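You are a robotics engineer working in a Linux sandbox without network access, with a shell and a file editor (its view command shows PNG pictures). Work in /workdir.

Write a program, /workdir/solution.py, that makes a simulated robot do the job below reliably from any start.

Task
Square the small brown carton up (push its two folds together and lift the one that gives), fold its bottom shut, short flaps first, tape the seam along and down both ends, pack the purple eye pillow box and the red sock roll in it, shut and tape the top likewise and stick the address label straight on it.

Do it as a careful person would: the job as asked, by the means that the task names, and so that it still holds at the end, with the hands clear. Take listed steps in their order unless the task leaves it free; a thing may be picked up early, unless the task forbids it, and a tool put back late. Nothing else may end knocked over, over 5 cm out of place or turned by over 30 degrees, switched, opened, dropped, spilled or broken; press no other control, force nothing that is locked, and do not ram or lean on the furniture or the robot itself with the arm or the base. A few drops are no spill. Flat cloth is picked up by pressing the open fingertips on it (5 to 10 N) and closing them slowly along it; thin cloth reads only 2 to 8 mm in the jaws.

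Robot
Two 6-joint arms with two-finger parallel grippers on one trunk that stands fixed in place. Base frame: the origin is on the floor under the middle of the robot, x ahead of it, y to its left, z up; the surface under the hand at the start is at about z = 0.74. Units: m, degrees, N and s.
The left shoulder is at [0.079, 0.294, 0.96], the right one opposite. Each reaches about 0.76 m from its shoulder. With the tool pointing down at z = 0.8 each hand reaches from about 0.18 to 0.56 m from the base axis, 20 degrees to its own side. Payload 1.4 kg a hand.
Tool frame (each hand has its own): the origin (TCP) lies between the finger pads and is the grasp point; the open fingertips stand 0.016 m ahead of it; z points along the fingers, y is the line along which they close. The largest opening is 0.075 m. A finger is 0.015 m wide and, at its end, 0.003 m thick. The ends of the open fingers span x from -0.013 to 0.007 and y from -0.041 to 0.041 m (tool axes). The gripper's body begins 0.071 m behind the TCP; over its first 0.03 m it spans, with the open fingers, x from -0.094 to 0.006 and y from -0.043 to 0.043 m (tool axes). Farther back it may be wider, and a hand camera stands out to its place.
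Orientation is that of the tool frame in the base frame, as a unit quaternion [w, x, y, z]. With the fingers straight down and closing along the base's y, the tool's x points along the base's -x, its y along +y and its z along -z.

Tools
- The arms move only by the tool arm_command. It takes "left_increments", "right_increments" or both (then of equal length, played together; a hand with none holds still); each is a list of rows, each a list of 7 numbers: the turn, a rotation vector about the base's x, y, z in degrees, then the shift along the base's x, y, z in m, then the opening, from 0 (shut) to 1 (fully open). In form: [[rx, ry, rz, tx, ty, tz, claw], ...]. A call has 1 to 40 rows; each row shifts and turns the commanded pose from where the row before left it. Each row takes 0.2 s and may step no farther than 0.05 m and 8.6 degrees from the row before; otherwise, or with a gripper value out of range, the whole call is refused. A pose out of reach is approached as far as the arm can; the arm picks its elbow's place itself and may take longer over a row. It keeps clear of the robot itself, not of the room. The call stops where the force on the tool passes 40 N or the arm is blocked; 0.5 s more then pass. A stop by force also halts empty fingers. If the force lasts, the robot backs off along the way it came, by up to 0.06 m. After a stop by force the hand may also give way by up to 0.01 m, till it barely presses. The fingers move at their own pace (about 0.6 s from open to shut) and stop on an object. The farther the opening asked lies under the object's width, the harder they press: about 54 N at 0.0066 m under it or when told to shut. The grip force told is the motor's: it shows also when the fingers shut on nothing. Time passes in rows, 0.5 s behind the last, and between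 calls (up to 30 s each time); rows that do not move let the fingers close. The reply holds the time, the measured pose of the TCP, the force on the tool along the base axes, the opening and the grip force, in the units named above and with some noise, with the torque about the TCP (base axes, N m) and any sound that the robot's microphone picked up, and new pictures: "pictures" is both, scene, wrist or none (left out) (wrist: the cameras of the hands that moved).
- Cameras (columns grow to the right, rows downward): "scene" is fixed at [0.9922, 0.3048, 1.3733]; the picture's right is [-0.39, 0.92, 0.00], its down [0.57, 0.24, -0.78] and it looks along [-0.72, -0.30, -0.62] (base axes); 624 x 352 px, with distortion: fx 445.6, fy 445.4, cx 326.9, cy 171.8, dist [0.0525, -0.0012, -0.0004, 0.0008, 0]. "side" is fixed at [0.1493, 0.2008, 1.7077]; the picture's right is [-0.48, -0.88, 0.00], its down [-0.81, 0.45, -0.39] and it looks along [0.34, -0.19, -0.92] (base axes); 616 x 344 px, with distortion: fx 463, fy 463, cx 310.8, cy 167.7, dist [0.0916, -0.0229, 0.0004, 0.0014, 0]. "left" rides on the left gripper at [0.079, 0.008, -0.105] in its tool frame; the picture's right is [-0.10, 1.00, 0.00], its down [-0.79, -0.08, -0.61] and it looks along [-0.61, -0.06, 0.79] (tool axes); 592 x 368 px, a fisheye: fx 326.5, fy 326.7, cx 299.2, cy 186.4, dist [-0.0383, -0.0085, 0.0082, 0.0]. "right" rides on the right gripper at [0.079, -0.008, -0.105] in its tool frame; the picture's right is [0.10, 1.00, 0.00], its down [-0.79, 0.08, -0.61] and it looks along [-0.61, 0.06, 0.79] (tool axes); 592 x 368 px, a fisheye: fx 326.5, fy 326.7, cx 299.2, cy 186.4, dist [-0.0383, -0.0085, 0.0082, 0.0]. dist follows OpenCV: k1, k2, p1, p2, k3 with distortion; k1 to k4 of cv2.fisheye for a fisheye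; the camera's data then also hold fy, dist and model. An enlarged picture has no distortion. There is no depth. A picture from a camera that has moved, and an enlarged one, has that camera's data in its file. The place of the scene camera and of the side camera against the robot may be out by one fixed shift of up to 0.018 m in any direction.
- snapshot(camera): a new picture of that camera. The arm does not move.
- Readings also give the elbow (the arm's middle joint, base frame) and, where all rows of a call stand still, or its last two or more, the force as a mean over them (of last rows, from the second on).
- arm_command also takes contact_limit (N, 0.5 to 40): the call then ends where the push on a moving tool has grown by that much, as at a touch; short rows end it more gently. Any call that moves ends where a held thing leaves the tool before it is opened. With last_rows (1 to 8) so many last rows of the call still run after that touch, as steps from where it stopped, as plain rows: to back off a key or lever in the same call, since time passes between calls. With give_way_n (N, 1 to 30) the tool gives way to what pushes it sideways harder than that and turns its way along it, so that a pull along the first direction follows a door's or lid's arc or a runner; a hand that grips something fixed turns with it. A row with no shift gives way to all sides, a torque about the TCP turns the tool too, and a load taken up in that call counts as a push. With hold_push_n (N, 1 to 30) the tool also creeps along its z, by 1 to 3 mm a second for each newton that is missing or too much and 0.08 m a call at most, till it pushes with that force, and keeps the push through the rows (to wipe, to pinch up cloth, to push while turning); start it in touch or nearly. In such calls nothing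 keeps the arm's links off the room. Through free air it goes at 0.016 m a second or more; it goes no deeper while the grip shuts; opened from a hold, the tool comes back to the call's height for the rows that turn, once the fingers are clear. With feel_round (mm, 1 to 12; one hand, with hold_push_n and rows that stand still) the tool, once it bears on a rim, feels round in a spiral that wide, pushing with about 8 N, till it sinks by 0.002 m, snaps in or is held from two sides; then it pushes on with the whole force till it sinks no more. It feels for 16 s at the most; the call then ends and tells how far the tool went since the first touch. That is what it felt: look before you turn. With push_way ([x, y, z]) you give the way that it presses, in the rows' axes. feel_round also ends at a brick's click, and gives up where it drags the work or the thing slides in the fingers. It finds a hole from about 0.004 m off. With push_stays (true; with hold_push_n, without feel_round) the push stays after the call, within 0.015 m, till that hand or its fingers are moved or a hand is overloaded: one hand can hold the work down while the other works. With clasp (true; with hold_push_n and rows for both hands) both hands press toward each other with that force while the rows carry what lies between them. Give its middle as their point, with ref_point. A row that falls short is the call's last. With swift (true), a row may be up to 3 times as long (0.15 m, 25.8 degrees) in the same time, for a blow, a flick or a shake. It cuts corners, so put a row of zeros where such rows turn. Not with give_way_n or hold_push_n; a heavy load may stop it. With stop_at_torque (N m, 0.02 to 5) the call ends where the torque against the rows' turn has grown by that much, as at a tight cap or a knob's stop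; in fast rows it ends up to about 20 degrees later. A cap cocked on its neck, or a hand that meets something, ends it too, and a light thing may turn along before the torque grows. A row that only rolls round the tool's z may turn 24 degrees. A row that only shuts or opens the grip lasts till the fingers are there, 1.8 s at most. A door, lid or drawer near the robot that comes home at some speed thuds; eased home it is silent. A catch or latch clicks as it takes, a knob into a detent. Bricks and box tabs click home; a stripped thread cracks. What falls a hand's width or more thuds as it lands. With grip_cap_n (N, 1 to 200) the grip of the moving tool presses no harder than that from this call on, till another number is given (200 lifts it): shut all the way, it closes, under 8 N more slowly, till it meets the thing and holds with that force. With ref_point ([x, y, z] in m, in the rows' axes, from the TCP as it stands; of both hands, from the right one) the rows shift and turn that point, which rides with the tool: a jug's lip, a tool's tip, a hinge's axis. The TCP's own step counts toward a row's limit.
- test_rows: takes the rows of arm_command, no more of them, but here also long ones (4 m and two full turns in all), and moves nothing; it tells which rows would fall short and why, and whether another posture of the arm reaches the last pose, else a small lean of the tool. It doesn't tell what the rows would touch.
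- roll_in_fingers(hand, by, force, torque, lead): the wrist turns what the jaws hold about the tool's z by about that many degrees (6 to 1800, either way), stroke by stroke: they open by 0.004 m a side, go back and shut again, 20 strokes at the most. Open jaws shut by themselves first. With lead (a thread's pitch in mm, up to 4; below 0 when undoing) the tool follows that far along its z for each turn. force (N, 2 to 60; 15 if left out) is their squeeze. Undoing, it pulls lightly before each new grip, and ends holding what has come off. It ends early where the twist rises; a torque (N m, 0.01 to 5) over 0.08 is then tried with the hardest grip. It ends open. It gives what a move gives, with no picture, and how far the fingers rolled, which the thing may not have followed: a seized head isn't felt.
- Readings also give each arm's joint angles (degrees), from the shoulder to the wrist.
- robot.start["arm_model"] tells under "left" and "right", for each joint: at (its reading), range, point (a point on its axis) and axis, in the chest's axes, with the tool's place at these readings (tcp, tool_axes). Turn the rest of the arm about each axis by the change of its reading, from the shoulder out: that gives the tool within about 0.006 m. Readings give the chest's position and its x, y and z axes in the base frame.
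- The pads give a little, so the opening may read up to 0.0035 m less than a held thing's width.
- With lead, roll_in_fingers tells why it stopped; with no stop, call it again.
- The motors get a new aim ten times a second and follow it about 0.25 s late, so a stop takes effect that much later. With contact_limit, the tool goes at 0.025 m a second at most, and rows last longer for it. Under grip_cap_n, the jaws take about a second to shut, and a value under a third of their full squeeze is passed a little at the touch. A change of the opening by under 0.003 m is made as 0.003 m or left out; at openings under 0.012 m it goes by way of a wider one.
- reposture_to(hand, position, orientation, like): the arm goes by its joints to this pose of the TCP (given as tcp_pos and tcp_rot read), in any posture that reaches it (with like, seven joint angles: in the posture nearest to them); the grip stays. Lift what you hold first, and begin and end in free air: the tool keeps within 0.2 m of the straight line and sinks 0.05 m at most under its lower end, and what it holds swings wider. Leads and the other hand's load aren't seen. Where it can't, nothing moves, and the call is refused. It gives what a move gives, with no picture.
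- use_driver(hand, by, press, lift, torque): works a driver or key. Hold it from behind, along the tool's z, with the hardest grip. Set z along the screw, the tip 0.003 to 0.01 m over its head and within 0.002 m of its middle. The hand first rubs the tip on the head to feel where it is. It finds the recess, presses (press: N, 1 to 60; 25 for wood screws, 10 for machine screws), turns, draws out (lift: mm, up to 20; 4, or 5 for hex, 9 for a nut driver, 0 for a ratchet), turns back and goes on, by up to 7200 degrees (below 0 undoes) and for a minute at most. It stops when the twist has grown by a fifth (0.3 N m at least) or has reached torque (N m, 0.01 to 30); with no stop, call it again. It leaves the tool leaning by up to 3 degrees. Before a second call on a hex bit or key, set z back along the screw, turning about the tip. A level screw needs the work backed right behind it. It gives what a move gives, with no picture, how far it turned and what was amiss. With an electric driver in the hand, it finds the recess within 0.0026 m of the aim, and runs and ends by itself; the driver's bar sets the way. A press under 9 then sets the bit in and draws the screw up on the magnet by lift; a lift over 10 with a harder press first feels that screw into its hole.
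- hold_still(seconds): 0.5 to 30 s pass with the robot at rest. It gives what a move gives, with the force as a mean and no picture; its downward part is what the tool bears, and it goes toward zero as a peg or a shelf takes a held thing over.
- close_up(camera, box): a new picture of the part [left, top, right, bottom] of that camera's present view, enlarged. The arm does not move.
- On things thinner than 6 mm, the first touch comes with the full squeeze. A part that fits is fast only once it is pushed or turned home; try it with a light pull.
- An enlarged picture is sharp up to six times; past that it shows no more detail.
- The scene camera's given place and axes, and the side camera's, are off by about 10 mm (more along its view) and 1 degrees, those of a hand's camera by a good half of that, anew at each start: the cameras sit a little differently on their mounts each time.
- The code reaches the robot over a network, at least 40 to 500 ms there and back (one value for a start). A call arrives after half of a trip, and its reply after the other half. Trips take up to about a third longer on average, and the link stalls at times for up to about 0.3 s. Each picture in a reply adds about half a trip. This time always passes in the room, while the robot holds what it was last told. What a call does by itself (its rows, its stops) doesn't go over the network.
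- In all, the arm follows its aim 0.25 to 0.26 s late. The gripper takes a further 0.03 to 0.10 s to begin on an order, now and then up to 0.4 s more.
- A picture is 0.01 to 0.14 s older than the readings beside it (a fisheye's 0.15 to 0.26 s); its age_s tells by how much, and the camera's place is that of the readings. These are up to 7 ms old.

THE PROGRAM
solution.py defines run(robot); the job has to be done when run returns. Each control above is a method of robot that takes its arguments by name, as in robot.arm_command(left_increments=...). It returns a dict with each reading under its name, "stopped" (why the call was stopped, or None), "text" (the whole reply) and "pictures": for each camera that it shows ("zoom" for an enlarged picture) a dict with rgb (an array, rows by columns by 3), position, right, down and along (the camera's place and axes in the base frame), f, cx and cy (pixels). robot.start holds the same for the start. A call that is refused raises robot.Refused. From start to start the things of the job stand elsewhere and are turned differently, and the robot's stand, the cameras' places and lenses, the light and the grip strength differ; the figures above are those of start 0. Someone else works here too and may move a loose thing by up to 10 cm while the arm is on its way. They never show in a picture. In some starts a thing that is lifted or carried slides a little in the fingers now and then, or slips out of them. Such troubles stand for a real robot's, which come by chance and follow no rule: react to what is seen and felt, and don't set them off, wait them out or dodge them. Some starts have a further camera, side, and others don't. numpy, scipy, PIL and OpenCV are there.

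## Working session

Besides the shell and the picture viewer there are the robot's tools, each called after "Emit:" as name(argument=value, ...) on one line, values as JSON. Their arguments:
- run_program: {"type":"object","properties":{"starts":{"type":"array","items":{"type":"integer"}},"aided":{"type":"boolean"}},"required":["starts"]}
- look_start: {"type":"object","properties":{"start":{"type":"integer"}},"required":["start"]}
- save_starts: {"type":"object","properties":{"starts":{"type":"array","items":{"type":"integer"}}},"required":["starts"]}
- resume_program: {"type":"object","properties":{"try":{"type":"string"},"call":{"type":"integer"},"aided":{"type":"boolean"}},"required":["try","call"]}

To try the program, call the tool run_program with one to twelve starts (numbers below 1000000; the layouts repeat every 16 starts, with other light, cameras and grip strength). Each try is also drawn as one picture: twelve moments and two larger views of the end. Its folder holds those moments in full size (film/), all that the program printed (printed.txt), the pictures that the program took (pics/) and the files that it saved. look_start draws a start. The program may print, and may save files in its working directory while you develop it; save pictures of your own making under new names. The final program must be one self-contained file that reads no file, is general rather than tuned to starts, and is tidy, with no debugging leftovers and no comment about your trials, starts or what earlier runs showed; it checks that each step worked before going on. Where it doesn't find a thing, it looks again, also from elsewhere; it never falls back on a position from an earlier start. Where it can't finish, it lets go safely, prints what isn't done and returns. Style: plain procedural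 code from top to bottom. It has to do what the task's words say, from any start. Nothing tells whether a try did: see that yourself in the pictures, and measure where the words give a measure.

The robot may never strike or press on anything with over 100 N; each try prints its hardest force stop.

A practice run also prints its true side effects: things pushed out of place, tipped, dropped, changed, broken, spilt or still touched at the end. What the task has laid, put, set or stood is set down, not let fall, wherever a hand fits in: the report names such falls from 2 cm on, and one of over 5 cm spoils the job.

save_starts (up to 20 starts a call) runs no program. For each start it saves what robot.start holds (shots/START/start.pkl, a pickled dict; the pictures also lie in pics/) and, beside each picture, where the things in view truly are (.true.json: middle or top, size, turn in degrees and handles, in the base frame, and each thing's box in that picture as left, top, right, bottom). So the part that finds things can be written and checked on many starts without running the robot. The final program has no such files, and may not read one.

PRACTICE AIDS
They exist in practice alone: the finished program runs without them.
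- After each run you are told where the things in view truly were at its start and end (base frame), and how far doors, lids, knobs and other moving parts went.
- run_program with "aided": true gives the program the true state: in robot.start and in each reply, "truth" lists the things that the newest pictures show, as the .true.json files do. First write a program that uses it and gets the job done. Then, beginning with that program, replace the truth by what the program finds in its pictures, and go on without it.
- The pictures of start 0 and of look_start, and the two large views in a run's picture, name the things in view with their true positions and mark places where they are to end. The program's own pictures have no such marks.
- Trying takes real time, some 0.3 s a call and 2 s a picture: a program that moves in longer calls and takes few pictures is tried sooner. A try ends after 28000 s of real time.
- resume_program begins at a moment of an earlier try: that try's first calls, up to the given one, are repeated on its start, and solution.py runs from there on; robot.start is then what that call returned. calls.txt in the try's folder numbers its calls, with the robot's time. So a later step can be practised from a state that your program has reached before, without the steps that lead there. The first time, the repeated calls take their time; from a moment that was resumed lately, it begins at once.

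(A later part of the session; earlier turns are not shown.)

```bash
cd /workdir && cat dev/a_base.py dev/b_move.py
```

```text
import itertools
import math
import numpy as np
import cv2
from scipy.optimize import least_squares
from scipy.spatial.transform import Rotation

TABLE = 0.74
SIGN = {"left": 1.0, "right": -1.0}
LOW = np.array([-148.0, -88.0, 2.0, -88.0, 2.0, -118.0])
HIGH = np.array([173.0, 118.0, 175.0, 88.0, 178.0, 118.0])
EX, EY, EZ = np.eye(3)


def vec(*a):
    return np.array(a, float)


def unit(v):
    v = np.asarray(v, float)
    return v / np.linalg.norm(v)


def turn(axis, degrees):
    return cv2.Rodrigues(unit(axis) * math.radians(degrees))[0]


def rot(v):
    return cv2.Rodrigues(np.asarray(v, float))[0]


def unrot(R):
    return Rotation.from_matrix(R).as_rotvec()


def pose(R, p):
    T = np.eye(4)
    T[:3, :3], T[:3, 3] = R, p
    return T


def inv(T):
    return pose(T[:3, :3].T, -T[:3, :3].T @ T[:3, 3])


def apply(T, p):
    return np.asarray(p, float) @ T[:3, :3].T + T[:3, 3]


def aim(z, x):
    """Tool axes with the fingers along z and the camera's side towards x."""
    z = unit(z)
    x = unit(np.asarray(x, float) - z * np.dot(x, z))
    return np.column_stack([x, np.cross(z, x), z])


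def links(hand, q):
    """Frames of the six links and of the tool, for joint angles in degrees."""
    s = SIGN[hand]
    T = pose(turn(EZ, -s * q[0]), (0.06, 0.3 * s, 0.96))
    out = [T]
    for shift, axis, angle in (((0.02, 0, 0), EY, q[1]), ((0, 0, 0.264), EY, q[2] - 90),
                               ((0.245, 0, 0.06), EY, q[3]), ((0.074, 0, 0), EZ, s * (q[4] - 90)),
                               ((0, 0, 0), EX, -s * q[5])):
        T = T @ pose(turn(axis, angle), shift)
        out.append(T)
    out.append(T @ pose(aim(EX, -EZ), (0.1663, 0, -0.044)))
    return out


def joints_for(hand, T):
    """Joint angles for a tool pose, and the margin (degrees) to the nearest limit."""
    s = SIGN[hand]
    w = apply(T, (-0.044, 0, -0.1663)) - (0.06, 0.3 * s, 0.96)
    yaw = math.atan2(w[1], w[0])
    R = turn(EZ, -math.degrees(yaw)) @ T[:3, :3]
    side = math.asin(np.clip(R[1, 2], -1, 1))
    pitch = math.atan2(-R[2, 2], R[0, 2])
    x = (turn(EY, math.degrees(pitch)) @ turn(EZ, math.degrees(side))).T @ R[:, 0]
    roll = math.atan2(x[1], -x[2])
    r = math.hypot(w[0], w[1]) - 0.02 - 0.074 * math.cos(pitch)
    h = w[2] + 0.074 * math.sin(pitch)
    upper, fore, d = 0.264, math.hypot(0.245, 0.06), math.hypot(r, h)
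    far = max(0.0, d - (upper + fore))
    bend = math.acos(np.clip((d * d - upper ** 2 - fore ** 2) / (2 * upper * fore), -1, 1))
    q1 = math.degrees(math.atan2(r, h) - math.atan2(fore * math.sin(bend), upper + fore * math.cos(bend)))
    q2 = math.degrees(bend + math.atan2(0.06, 0.245))
    q = vec(-s * math.degrees(yaw), q1, q2, math.degrees(pitch) - q1 - q2 + 90,
            90 + s * math.degrees(side), -s * math.degrees(roll))
    margin = min(np.min(q - LOW), np.min(HIGH - q), math.degrees(bend) - 15 - 1000 * far)
    return q, margin


def read_pose(reply, hand):
    w, x, y, z = reply[hand + "_tcp_rot"]
    return pose(Rotation.from_quat([x, y, z, w]).as_matrix(), reply[hand + "_tcp_pos"])


def read_joints(reply, hand):
    return np.array(reply[hand + "_joint angles"], float)[[0, 1, 3, 4, 5, 6]]


# ---------------------------------------------------------------- motion
# Poses are true ones in the base frame; S["errors"] turns them into what each arm reads.

S = {}
OTHER = {"left": "right", "right": "left"}
TIP = vec(0, 0, 0.013)


class Trouble(Exception):
    pass


def begin(robot):
    S.clear()
    S.update(robot=robot, reply=robot.start, claw={h: 1.0 for h in SIGN}, load={h: None for h in SIGN},
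             errors={h: np.zeros(18) for h in SIGN}, things={}, brown={})
    S["goal"] = {h: tool(h) for h in SIGN}


def stand(hand, errors):
    shoulder = pose(np.eye(3), (0.06, 0.3 * SIGN[hand], 0.96))
    return shoulder @ pose(rot(np.radians(errors[6:9])), errors[9:12] / 1000) @ inv(shoulder)


def true_links(hand, q, errors=None):
    errors = S["errors"][hand] if errors is None else errors
    return stand(hand, errors) @ np.array(links(hand, q + errors[:6]))


def joints(hand, T):
    """The joint readings at which the tool truly is at T, and their margin to the limits."""
    errors = S["errors"][hand]
    q = joints_for(hand, inv(stand(hand, errors)) @ T)
    return q[0] - errors[:6], min(q[1] + 8, np.min(q[0] - errors[:6] - LOW), np.min(HIGH - q[0] + errors[:6]))


def tool(hand):
    return true_links(hand, joints_for(hand, read_pose(S["reply"], hand))[0])[-1]


def at_tip(R, p, point=TIP):
    return pose(R, np.asarray(p, float) - R @ point)


def shifted(T, d):
    return pose(T[:3, :3], T[:3, 3] + np.asarray(d, float))


def backed(T, d):
    return shifted(T, -d * T[:3, 2])


def between(A, B, t):
    R = rot(unrot(B[:3, :3] @ A[:3, :3].T) * t) @ A[:3, :3]
    return pose(R, A[:3, 3] + t * (B[:3, 3] - A[:3, 3]))


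def gap(A, B):
    return np.linalg.norm(B[:3, 3] - A[:3, 3]), math.degrees(np.linalg.norm(unrot(B[:3, :3] @ A[:3, :3].T)))


def command_pose(hand, T):
    return links(hand, np.clip(joints(hand, T)[0], LOW + 1, HIGH - 1))[-1]


def move(paths, claw=None, step=0.02, wait=0, **options):
    """Leads the hands through their lists of poses together; returns why it stopped, or None."""
    paths = {h: (list(p) if isinstance(p, list) else [p]) for h, p in paths.items()}
    for h, c in (claw or {}).items():
        S["claw"][h] = c
        paths.setdefault(h, [S["goal"][h]])
    track = {h: [S["goal"][h]] for h in paths}
    for k in range(max(len(p) for p in paths.values())):
        legs = {h: (track[h][-1], p[min(k, len(p) - 1)]) for h, p in paths.items()}
        gaps = [gap(*leg) for leg in legs.values()]
        n = max(1, math.ceil(max(max(d / step, a / min(7.5, 300 * step)) for d, a in gaps) - 1e-6))
        for h, leg in legs.items():
            track[h] += [between(*leg, (i + 1) / n) for i in range(n)]
    rows = {}
    for h, poses in track.items():
        told = [command_pose(h, T) for T in poses + poses[-1:] * wait]
        rows[h] = [np.r_[np.degrees(unrot(B[:3, :3] @ A[:3, :3].T)), B[:3, 3] - A[:3, 3], S["claw"][h]].round(7).tolist()
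                   for A, B in zip(told, told[1:])]
    for k in range(0, len(rows[h]), 40):
        S["reply"] = S["robot"].arm_command(**{h + "_increments": r[k:k + 40] for h, r in rows.items()}, **options)
        if S["reply"]["stopped"]:
            S["goal"].update({h: tool(h) for h in paths})
            if "contact_limit" not in options:
                raise Trouble("a move was stopped: " + S["reply"]["stopped"][:120])
            return S["reply"]["stopped"]
    S["goal"].update({h: poses[-1] for h, poses in track.items()})
    return None


def settle(targets, tries=3, tolerance=0.002):
    """In free air, takes out what the soft joints leave between the aim and the tool."""
    for _ in range(tries):
        off = {h: T for h, T in targets.items() if max(gap(tool(h), T)[0] / tolerance, gap(tool(h), T)[1] / 1.5) > 1}
        if not off:
            break
        S["goal"].update({h: tool(h) for h in off})
        move(off)


def hand_balls(width):
    """Balls (x, y, z, radius) that cover a hand, in its tool frame."""
    balls = [(-0.044, 0, -0.12, 0.036), (-0.044, 0, -0.165, 0.042), (0.088, 0, -0.12, 0.018),
             (0.055, 0, -0.124, 0.012), (0.025, 0, -0.127, 0.012), (0, 0, -0.128, 0.012)]
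    for s in (-1, 1):
        y = s * width / 2
        balls += [(-0.001, y + s * 0.002, 0.009, 0.006), (-0.005, y + s * 0.003, -0.006, 0.01),
                  (-0.011, y + s * 0.005, -0.025, 0.015), (-0.008, y + s * 0.01, -0.05, 0.016),
                  (-0.036, y + s * 0.01, -0.05, 0.016)]
        balls += [(x, s * max(width / 2 + 0.012, 0.029), -0.08, 0.022) for x in (-0.008, -0.044, -0.08)]
    return np.array(balls)


def arm_balls(hand, q):
    frames = true_links(hand, q)
    balls = hand_balls(0.075 * S["claw"][hand])
    if S["load"][hand] is not None:
        balls = np.vstack([balls, S["load"][hand]])
    parts = [(frames[6], balls),
             (frames[3], np.array([(0, 0, 0, 0.042), (0.03, 0, 0.04, 0.035), (0.074, 0, 0.045, 0.038)])),
             (frames[2], np.array([(0, 0, 0, 0.05)] + [(x, 0, 0.06, 0.04) for x in (0.02, 0.08, 0.14, 0.2)])),
             (frames[1], np.array([(0, 0, z, 0.045) for z in (0.07, 0.135, 0.2)]))]
    return np.vstack([np.column_stack([apply(T, b[:, :3]), b[:, 3]]) for T, b in parts])


def room(balls, slabs):
    """The least distance between balls and slabs."""
    T, half = np.array([s[0] for s in slabs]), np.array([s[1] for s in slabs])
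    d = np.abs(np.einsum("sbi,sij->sbj", balls[None, :, :3] - T[:, None, :3, 3], T[:, :3, :3])) - half[:, None]
    return (np.linalg.norm(np.maximum(d, 0), axis=2) + np.minimum(d.max(2), 0) - balls[:, 3]).min()


def clearance(hand, q, skip=(), other=None):
    """How far an arm keeps from the table, the things on it, the robot's plate and the other arm."""
    balls = arm_balls(hand, q)
    slabs = [(pose(np.eye(3), (0.02, 0, 0.88)), vec(0.11, 0.39, 0.03))]
    slabs += [s for name, thing in S["things"].items() if name not in skip for s in thing]
    least = room(balls[:-3], slabs)
    if "table" not in skip:
        least = min(least, (balls[:, 2] - balls[:, 3]).min() - TABLE)
    if "arm" not in skip:
        other = arm_balls(OTHER[hand], joints(OTHER[hand], S["goal"][OTHER[hand]])[0]) if other is None else other
        apart = np.linalg.norm(balls[:, None, :3] - other[None, :, :3], axis=2) - balls[:, None, 3] - other[None, :, 3]
        least = min(least, apart.min() - 0.01)
    return least


def route(hand, T, skip=(), spare=0.025):
    """Poses that lead the hand by its joints to T, clear of everything; None where there is no way."""
    a, b = joints(hand, S["goal"][hand])[0], joints(hand, T)[0]
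    a, b = np.clip(a, LOW + 1.5, HIGH - 1.5), np.clip(b, LOW + 1.5, HIGH - 1.5)
    other = arm_balls(OTHER[hand], joints(OTHER[hand], S["goal"][OTHER[hand]])[0])
    weight = vec(1, 1, 0.9, 0.5, 0.4, 0.25)
    ends = [(q, clearance(hand, q, skip, other) - 0.002) for q in (a, b)]

    def free(q):
        need = min([spare] + [c + 0.0012 * np.linalg.norm((q - e) * weight) for e, c in ends])
        return clearance(hand, q, skip, other) >= need

    def line(p, q):
        n = max(1, math.ceil(np.linalg.norm((q - p) * weight) / 2.5))
        return [p + (q - p) * (k + 1) / n for k in range(n)]

    def open_line(p, q):
        points = line(p, q)
        return all(free(x) for k in (4, 2, 1, 3, 0) for x in points[k::5])

    way = [a, b]
    if not open_line(a, b):
        chance = np.random.default_rng(0)
        trees = [[(a, None)], [(b, None)]]
        for k in range(1500):
            side = k % 2
            centre = (a, b, (a + b) / 2 - (0, 25, 10, 0, 0, 0))[chance.integers(3)]
            q = np.clip(centre + chance.normal(size=6) * chance.uniform(3, 30) / weight ** 0.7, LOW + 5, HIGH - 5)
            q[2] = max(q[2], 35)
            near = [min(t, key=lambda node: np.linalg.norm((node[0] - q) * weight)) for t in trees]
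            if not free(q) or not open_line(near[side][0], q):
                continue
            trees[side].append((q, near[side]))
            if open_line(q, near[1 - side][0]):
                way = [q]
                while near[0]:
                    way, near[0] = [near[0][0]] + way, near[0][1]
                while near[1]:
                    way, near[1] = way + [near[1][0]], near[1][1]
                break
        else:
            return None
        for _ in range(25):
            i, j = sorted(chance.uniform(0, len(way) - 1, 2))
            p, q = (way[int(t)] + (way[int(t) + 1] - way[int(t)]) * (t % 1) for t in (i, j))
            if int(i) != int(j) and open_line(p, q):
                way = way[:int(i) + 1] + [p, q] + way[int(j) + 1:]
    points = [x for p, q in zip(way, way[1:]) for x in line(p, q)]
    poses, last = [], S["goal"][hand]
    for P, following in zip(*(lambda c: (c, c[1:]))([true_links(hand, q)[-1] for q in points])):
        d, angle = gap(last, following)
        if d > 0.04 or angle > 7.4:
            poses.append(P)
            last = P
    return poses + [T]


def travel(hand, T, claw=None, skip=(), step=0.04, exact=False):
    if claw is not None:
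        S["claw"][hand], claw = max(claw, S["claw"][hand]), {hand: claw}
    poses = route(hand, T, skip) or route(hand, T, skip, 0.008)
    if poses is None:
        raise Trouble(f"the {hand} arm finds no clear way")
    move({hand: poses}, claw, step)
    settle({hand: T}, *((3, 0.002) if exact else (1, 0.012)))


def reach(hand, T, claw=None, skip=()):
    """Travels to T; where things are near, by way of a pose over it from which the hand comes down slowly."""
    over = shifted(T, 0.05 * EZ)
    if clearance(hand, joints(hand, T)[0], ("carton", "arm")) < 0.05 and joints(hand, over)[1] > 4:
        travel(hand, over, claw, skip)
        move({hand: T}, step=0.012)
    else:
        travel(hand, T, claw, skip)
```

```bash
cd /workdir && cat dev/f_carton.py dev/g_flaps.py
```

```text
# ---------------------------------------------------------------- handling the carton

CLASP = 0.0


def note_carton(T=None, skew=None, flaps=None):
    carton = S.setdefault("carton", {})
    carton.update({k: v for k, v in dict(T=T, skew=skew, flaps=flaps).items() if v is not None})
    S["things"]["carton"] = carton_slabs(carton["T"], carton["skew"], carton["flaps"])


def tip(hand):
    return apply(tool(hand), TIP)


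def ease(hand, poses, skip=("carton", "table", "arm")):
    """How comfortably an arm follows these poses: below 0 it cannot, 1 is ample."""
    found = [joints(hand, T) for T in poses]
    margin = min(m for _, m in found)
    jump = max([np.abs(a[0] - b[0]).max() for a, b in zip(found, found[1:])], default=0)
    if margin < 4 or jump > 70:
        return min(margin - 4, 70 - jump) / 20 - 1
    return min((margin - 4) / 20, (min(clearance(hand, q, skip) for q, _ in found) - 0.005) / 0.02, 1) + margin / 1000


def square_up():
    """Pushes the flat carton's folds together, lifts the one that gives, and bends the walls well past square."""
    T = S["carton"]["T"]
    across, ahead = T[:3, 0], T[:3, 2]
    fold = apply(T, (LENGTH / 2, 0, 0)) * (1, 1, 0) + TABLE * EZ - 0.005 * ahead

    def arc(angle, radius, rise=0.0):
        angle = math.radians(angle)
        return fold - across * (LENGTH + radius * math.cos(angle)) + EZ * (0.002 + radius * math.sin(angle) + rise)

    spots = {"left": fold + 0.012 * across + 0.012 * EZ, "right": fold - (LENGTH + WIDTH + 0.016) * across + 0.014 * EZ}
    R = {}
    for hand, lean in (("left", -0.7), ("right", 1.0)):
        options = [aim(across * lean - EZ + ahead * forward, -ahead) for forward in (0, 0.15, 0.3, 0.45, 0.6, 0.8)]
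        points = [spots[hand] - 0.03 * EZ] + [arc(a, 0.138) for a in (45, 90, 135) if hand == "right"]
        R[hand] = max(options, key=lambda R: min(18, min(joints(hand, at_tip(R, p))[1] for p in points)))
        travel(hand, at_tip(R[hand], spots[hand] + 0.08 * EZ), 0.0 if hand == "left" else 0.09)

    def go(left, right, **options):
        for hand, (push, rise) in (("left", left), ("right", right)):
            spots[hand] = spots[hand] - SIGN[hand] * push * across + rise * EZ
        move({hand: at_tip(R[hand], spots[hand]) for hand in SIGN}, **options)

    go((0, 0), (0, 0))
    settle({hand: at_tip(R[hand], spots[hand]) for hand in SIGN})
    go((0, -0.025), (0, -0.02), step=0.005)
    go((0.02, 0), (0.035, 0), step=0.005)
    go((0.01, 0), (0.01, 0.05), step=0.005)
    upright = dict(R)
    R = {hand: turn(ahead, -5 * SIGN[hand]) @ R[hand] for hand in SIGN}
    go((0.025, 0), (0.03, 0.012), step=0.005, wait=3)
    R = upright
    fold = fold + across * ((tip("left") - fold) @ across - 0.004)
    left = at_tip(R["left"], fold - 0.011 * across - 0.013 * EZ)
    rising = [(30, 0.115, 0.03), (45, 0.13, 0.02), (60, 0.135, 0.01), (75, 0.135), (90, 0.135), (100, 0.135)]
    move({"left": left, "right": [at_tip(R["right"], arc(*a)) for a in rising]}, step=0.008)
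    move({"left": [shifted(left, 0.02 * across + 0.04 * EZ), shifted(left, 0.08 * across + 0.17 * EZ)]})
    move({"right": [at_tip(R["right"], arc(a, 0.138)) for a in range(105, 136, 6)]}, step=0.01, wait=36)
    move({"right": [at_tip(R["right"], arc(a, 0.152, 0.008)) for a in range(125, 60, -10)]}, step=0.012)
    move({"right": shifted(S["goal"]["right"], -0.05 * across + 0.03 * EZ)})
    note_carton(shifted(T, across * ((fold - apply(T, (LENGTH / 2, 0, 0))) @ across)), 80)


def flap_grip(k, side, slant, roll):
    """The tool's pose, in the carton's frame, with the open flap k between the jaws."""
    z = turn(EY, slant) @ -EZ
    return carton_slabs(np.eye(4), 90, np.zeros(8))[4 + k][0] @ pose(aim(z, roll * np.cross(EY, z)), (side, 0, 0.008))


def heading(R):
    """How far the carton's length is turned from across the robot."""
    return math.degrees(math.atan2(-R[0, 0] * np.sign(R[1, 0]), abs(R[1, 0])))


def carton_corners(T):
    return np.vstack([box_corners(slab) for slab in carton_slabs(T, 90, S["carton"]["flaps"])])


def tilted(T, degrees):
    """The resting carton tipped over its far edge, or, below 0, over its near one."""
    ahead = turn(EZ, heading(T)) @ EX
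    edge = T[:3, 3] * (1, 1, 0) + TABLE * EZ + ahead * np.sign(degrees) * ((carton_corners(T) - T[:3, 3]) @ ahead * np.sign(degrees)).max()
    return pose(np.eye(3), edge) @ pose(turn(np.cross(EZ, ahead), degrees), (0, 0, 0)) @ pose(np.eye(3), -edge) @ T


def through_air(A, B, rise=0.035):
    """The carton's poses from A to B, lifted clear of the table in between."""
    n = max(2, math.ceil(gap(A, B)[1] / 15))
    way = []
    for t in np.linspace(0, 1, n + 1):
        level = between(turn_about(A, -heading(A)), turn_about(B, -heading(B)), t)
        T = turn_about(level, heading(A) + t * (heading(B) - heading(A)))
        way.append(shifted(resting(T[:3, :3], *T[:2, 3]), rise * EZ))
    return [A] + way + [B]


def turn_about(T, yaw):
    return pose(turn(EZ, yaw) @ T[:3, :3], T[:3, 3])


def plan_stand_up(ends):
    """The hand and its poses that best stand the lying carton up by its upper flap, at one of the ends."""
    A, things, claws = S["carton"]["T"], dict(S["things"]), dict(S["claw"])
    k = 4 * int(A[0, 2] < 0) + 2 * int(A[2, 1] > 0)
    S["things"]["carton"] = [slab for n, slab in enumerate(things["carton"]) if n != 4 + k]
    S["claw"].update(left=1.0, right=1.0)
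    square = turn(EY, 90) @ turn_about(A, -heading(A))[:3, :3].round()
    best = (-1, None, None, None, None, None)
    for pitch in (18, 26, 34):
        arc = [tilted(A, a) for a in np.linspace(0.01, pitch, 4)]
        ways = []
        for (yaw, x, y), worth in ends:
            B = resting(turn(EZ, yaw) @ square, x, y)
            way = through_air(arc[-1], B)
            if min(carton_room(T) for T in arc[2:] + way + [B]) > 0.01:
                ways.append((way, B, worth))
        for hand, slant, roll, side in itertools.product(SIGN, range(-60, 61, 15), (1, -1), (-0.035, 0, 0.035)):
            K = flap_grip(k, side, slant, roll)
            held, rim = arc[-1] @ K, apply(K, (0, 0, -0.03 / math.cos(math.radians(slant))))
            up = held[:3, 1] * np.sign(held[2, 1])
            hook = [shifted(held, apply(T, rim) - apply(arc[-1], rim) + up * rise) for T, rise in zip(arc, (0.015, 0.03, 0.03, 0.03))]
            hook = [backed(hook[0], 0.075)] + hook
            start = ease(hand, hook[:2], ("arm",)) - pitch / 300
            for way, B, worth in ways:
                if start + worth > best[0] and joints(hand, B @ K)[1] > 6:
                    poses = [T @ K for T in way]
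                    rating = min(start, ease(hand, hook[2:] + poses + [backed(B @ K, 0.06)], ("carton", "arm"))) + worth
                    best = max(best, (rating, hand, hook, poses, B, (slant, roll, side, pitch)), key=lambda b: b[0])
    S["things"], S["claw"] = things, claws
    return best


def stand_up(ends):
    rating, hand, hook, poses, B, how = plan_stand_up(ends)
    print("stand up", rating, hand, how, heading(B), B[:3, 3])
    travel(OTHER[hand], rest_pose(OTHER[hand]))
    travel(hand, hook[0], 1.0, exact=True)
    move({hand: hook[1]}, step=0.01)
    tell("in"); say("", hand)
    move({hand: hook[2:]}, step=0.01)
    tell("hooked"); say("", hand)
    move({hand: poses[0]}, {hand: 0.0}, step=0.01, wait=2)
    tell("pinched"); say("", hand)
    for T in poses[1:]:
        move({hand: T}, step=0.012)
        tell("way"); say("", hand)
    move({}, {hand: 0.6}, wait=2)
    move({hand: backed(poses[-1], 0.07)})
    note_carton(B, 90)


def wall_grips(outward, up):
    """Tool poses, in the carton's frame, that set the shut fingers on a short wall, and how safely each holds."""
    grips = []
    for spin in range(0, 360, 10):
        along = turn(outward, spin) @ EZ
        for lean in (14, 23, 32):
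            c, s = math.cos(math.radians(lean)), math.sin(math.radians(lean))
            R = aim(along * s - outward * c, -outward * s - along * c)
            grips.append((at_tip(R, outward * (LENGTH / 2 + BOARD) + up, vec(0.005, 0, 0.015)), 1 - lean / 200))
    return grips


def carton_room(T):
    """How far the carton, at this pose, keeps from the other things."""
    points = np.vstack([box_corners(slab) for slab in carton_slabs(T, 90, S["carton"]["flaps"])])
    return room(np.c_[points, np.zeros(len(points))], [s for name, thing in S["things"].items() if name != "carton" for s in thing])


def plan_carry(way):
    """The best grips on the two short walls for leading the carton through these poses, and their ease."""
    plan, worst, claws = {}, min(carton_room(T) for T in way[1:]) / 0.02, dict(S["claw"])
    S["claw"].update(left=CLASP, right=CLASP)
    for hand in SIGN:
        outward = EX * SIGN[hand] * np.sign(way[0][1, 0])
        options = [(30, K, worth) for K, worth in wall_grips(outward, np.clip((way[0][2, :3] + way[-1][2, :3]).round(), -1, 1) * (0, 0.022, 0.016))]
        for T in (way[0], way[-2], way[1], way[-1]):
            options = [(min(m, joints(hand, T @ shifted(K, -0.015 * outward))[1]), K, worth) for m, K, worth in options]
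            options = [o for o in options if o[0] > 5]
        best = (-1, None)
        for margin, K, worth in sorted(options, key=lambda o: -(min(o[0], 24) - 4) * o[2]):
            if (min(margin, 24) - 4) / 20 * worth > best[0]:
                clear = shifted(K, 0.03 * outward)
                poses = [way[0] @ clear, way[-1] @ clear]
                rating = min(ease(hand, [T], ("carton", "arm")) for T in poses)
                if worth * rating > best[0]:
                    rating = min(rating, ease(hand, [T @ K for T in way], ("carton", "arm")))
                    best = max(best, (worth * rating, K), key=lambda o: o[0])
        plan[hand], worst = (best[1], outward), min(worst, best[0])
    S["claw"].update(claws)
    return worst, way, plan


def resting(R, x, y):
    """The carton's pose on the table at x, y, turned so."""
    corners = np.vstack([box_corners(slab) for slab in carton_slabs(pose(R, (0, 0, 0)), 90, S["carton"]["flaps"])])
    return pose(R, (x, y, TABLE - corners[:, 2].min()))


def squared_to(R, yaw):
    """R set flat on its nearest side, with the carton's length turned by yaw from across the robot."""
    now = math.degrees(math.atan2(-R[0, 0] * np.sign(R[1, 0]), abs(R[1, 0])))
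    return turn(EZ, yaw) @ (turn(EZ, -now) @ R).round()


def carrying_way(A, B):
    n = max(1, math.ceil(gap(A, B)[1] / 15))
    turning = [between(A, B, k / n) for k in range(n + 1)]
    top = max(resting(T[:3, :3], 0, 0)[2, 3] for T in turning) + 0.022
    return [A] + [shifted(T, EZ * (top - T[2, 3])) for T in turning] + [B]


def carry(way, plan, squeeze=0.016):
    """Clasps the carton between both hands, leads it through the poses and sets it down at the last."""
    def grips(T, out):
        return {hand: T @ shifted(K, out * outward) for hand, (K, outward) in plan.items()}

    for hand, T in grips(way[0], 0.03).items():
        reach(hand, T, CLASP)
    move(grips(way[0], 0.012), step=0.012)
    settle(grips(way[0], 0.012))
    move(grips(way[0], -squeeze), step=0.006, wait=2)
    rel2("clasp")
    held = [grips(T, -squeeze) for T in way[1:-1] + [shifted(way[-1], 0.015 * EZ)]]
    move({hand: [g[hand] for g in held] for hand in SIGN}, step=0.014)
    rel2("carried")
    move(grips(shifted(way[-1], -0.006 * EZ), -squeeze), step=0.005, wait=1)
    rel2("down")
    move(grips(way[-1], 0.008), step=0.008)
    move(grips(way[-1], 0.03))
    note_carton(way[-1], 90)


def spots_on_mat(xs, ys):
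    return [(S["mat"][0] + x, S["mat"][1] + y) for x in xs for y in ys]


def shift_carton(yaw, x, y):
    T = S["carton"]["T"]
    rating, way, plan = plan_carry(carrying_way(T, resting(squared_to(T[:3, :3], yaw), x, y)))
    print("shift", yaw, x, y, rating)
    if rating < 0:
        raise Trouble("the carton cannot be taken where it stands")
    carry(way, plan)


def tip_over():
    """Turns the carton by a quarter, so that the side that faces the robot comes to the top."""
    def plan_from(A):
        R = turn(EY, 90) @ squared_to(A[:3, :3], 0)
        ends = [resting(R, max(S["mat"][0] - 0.05, A[0, 3] - back), A[1, 3]) for back in (0.02, 0.06)]
        return max((plan_carry(carrying_way(A, B)) for B in ends), key=lambda p: p[0])

    rating, way, plan = plan_from(S["carton"]["T"])
    print("here", rating)
    if rating < 0.2:
        R = squared_to(S["carton"]["T"][:3, :3], 0)
        places = [(plan_from(resting(R, *p))[0] - abs(p[1] - S["mat"][1]), p) for p in spots_on_mat((-0.02, 0.02), (-0.06, -0.03, 0, 0.03, 0.06))]
        print(np.array([(r, *p) for r, p in places]).round(2).tolist())
        if max(places)[0] > rating + 0.1:
            shift_carton(0, *max(places)[1])
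            see_carton()
            rating, way, plan = plan_from(S["carton"]["T"])
    print("tip", rating)
    if rating < 0:
        raise Trouble("there is no room to turn the carton over")
    carry(way, plan)
    see_carton()


# ---------------------------------------------------------------- folding flaps

def upper_end():
    return int(S["carton"]["T"][2, 2] > 0)


def flap_point(k, angle, out, along=0.0, over=0.0):
    """A point over the outer face of flap k at that angle, so far out from its crease and along it."""
    flaps = np.zeros(8)
    flaps[k] = angle
    F = carton_slabs(S["carton"]["T"], S["carton"]["skew"], flaps)[4 + k][0]
    return apply(F, (along, (BOARD / 2 + over) * (1 if k < 4 else -1), out - FLAP / 2))


def stances(hand, points, scenes, skip=("carton",), leans=(0, 15, 30, 45), wanted=None):
    """Tool axes, best first, with which the fingertips pass these points while the rest of the hand clears each scene."""
    shell = hand_balls(0.075 * S["claw"][hand])
    shell = shell[shell[:, 2] < -0.015]
    found = []
    for lean in leans:
        for azimuth, roll in itertools.product(range(0, 360, 30) if lean else [0], range(0, 360, 15)):
            R = turn(turn(EZ, azimuth) @ EY, lean) @ turn(EZ, roll + heading(S["carton"]["T"])) @ aim(-EZ, -EX)
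            worth = wanted(R) if wanted else 0
            poses = [at_tip(R, p) for p in points]
            if worth > -1 and min(joints(hand, T)[1] for T in (poses[0], poses[-1])) > 8:
                free = min(room(np.c_[apply(T, shell[:, :3]), shell[:, 3]], scene) for T, scene in zip(poses, scenes))
                if free > 0.002:
                    found.append((min(ease(hand, poses, skip + ("arm",)), free / 0.012) + worth, R))
    return sorted(found, key=lambda f: -f[0])


def both_stances(points, scenes, **options):
    """The best tool axes for both hands at once, which also keep the arms apart."""
    found = {hand: stances(hand, points[hand], scenes, **options)[:25] for hand in SIGN}
    balls = {hand: [[arm_balls(hand, joints(hand, at_tip(R, p))[0]) for p in points[hand][1::2]] for _, R in found[hand]] for hand in SIGN}
    best = (-1, None)
    for (i, (a, left)), (j, (b, right)) in itertools.product(enumerate(found["left"]), enumerate(found["right"])):
        if min(a, b) + 0.1 * (a + b) > best[0]:
            apart = min((np.linalg.norm(p[:, None, :3] - q[None, :, :3], axis=2) - p[:, None, 3] - q[None, :, 3]).min()
                        for p, q in zip(balls["left"][i], balls["right"][j]))
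            best = max(best, (min(a, b, apart / 0.025) + 0.1 * (a + b), dict(left=left, right=right)), key=lambda o: o[0])
    if best[0] < 0:
        raise Trouble("the hands cannot reach the flaps")
    print("stances", best[0], {h: (R[:, 2].round(2), R[:, 0].round(2)) for h, R in best[1].items()})
    return best[1]


def flap_pair(short):
    """The upper short or long flaps, by the hand that each is nearer to."""
    pair = sorted((4 * upper_end() + int(short) + n for n in (0, 2)), key=lambda k: flap_point(k, 0, 0)[1])
    return dict(right=pair[0], left=pair[1])


def scene_with(pair, angle):
    flaps = np.array(S["carton"]["flaps"], float)
    flaps[list(pair.values())] = angle
    return carton_slabs(S["carton"]["T"], S["carton"]["skew"], flaps)


def fold_pair(short, last, out):
    """Folds two facing flaps in at once, so that the pushes cancel; the soft arms are led by what they lag."""
    pair = flap_pair(short)
    S["claw"].update(left=0.0, right=0.0)
    angles = np.linspace(0, last, 4)
    R = both_stances({h: [flap_point(k, a, out, over=0.004) for a in angles] for h, k in pair.items()}, [scene_with(pair, a) for a in angles])

    def at(angle, over=0.004):
        return {h: at_tip(R[h], flap_point(k, angle, out, over=over)) for h, k in pair.items()}

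    for hand, T in at(0, 0.025).items():
        travel(hand, T, 0.0)
    move(at(0, 0.015))
    settle(at(0, 0.015))
    lead = {h: np.zeros(3) for h in SIGN}
    for angle in [0, 6, 12, 20] + list(range(30, last + 1, 15)) + [last]:
        axes = {h: np.array([unit(flap_point(k, angle, out + d[0], d[1], d[2]) - flap_point(k, angle, out)) for d in np.eye(3)]) for h, k in pair.items()}
        aims = at(angle)
        move({h: shifted(aims[h], lead[h] @ axes[h]) for h in SIGN}, step=0.008)
        for h in SIGN:
            lead[h] = np.clip(lead[h] + axes[h] @ (apply(aims[h], TIP) - tip(h)) * (0.5, 0.3, 1), (-0.015, -0.01, -0.045), (0.015, 0.01, 0))
        c_=true_carton(); print(angle,c_['T'][:2,3].round(3),round(c_['skew']),c_['flaps'].round(0),[((lead[h]*1000).round(0).tolist(),(axes[h]@(tip(h)-apply(aims[h],TIP))*1000).round(0).tolist()) for h in SIGN])
    return at
```

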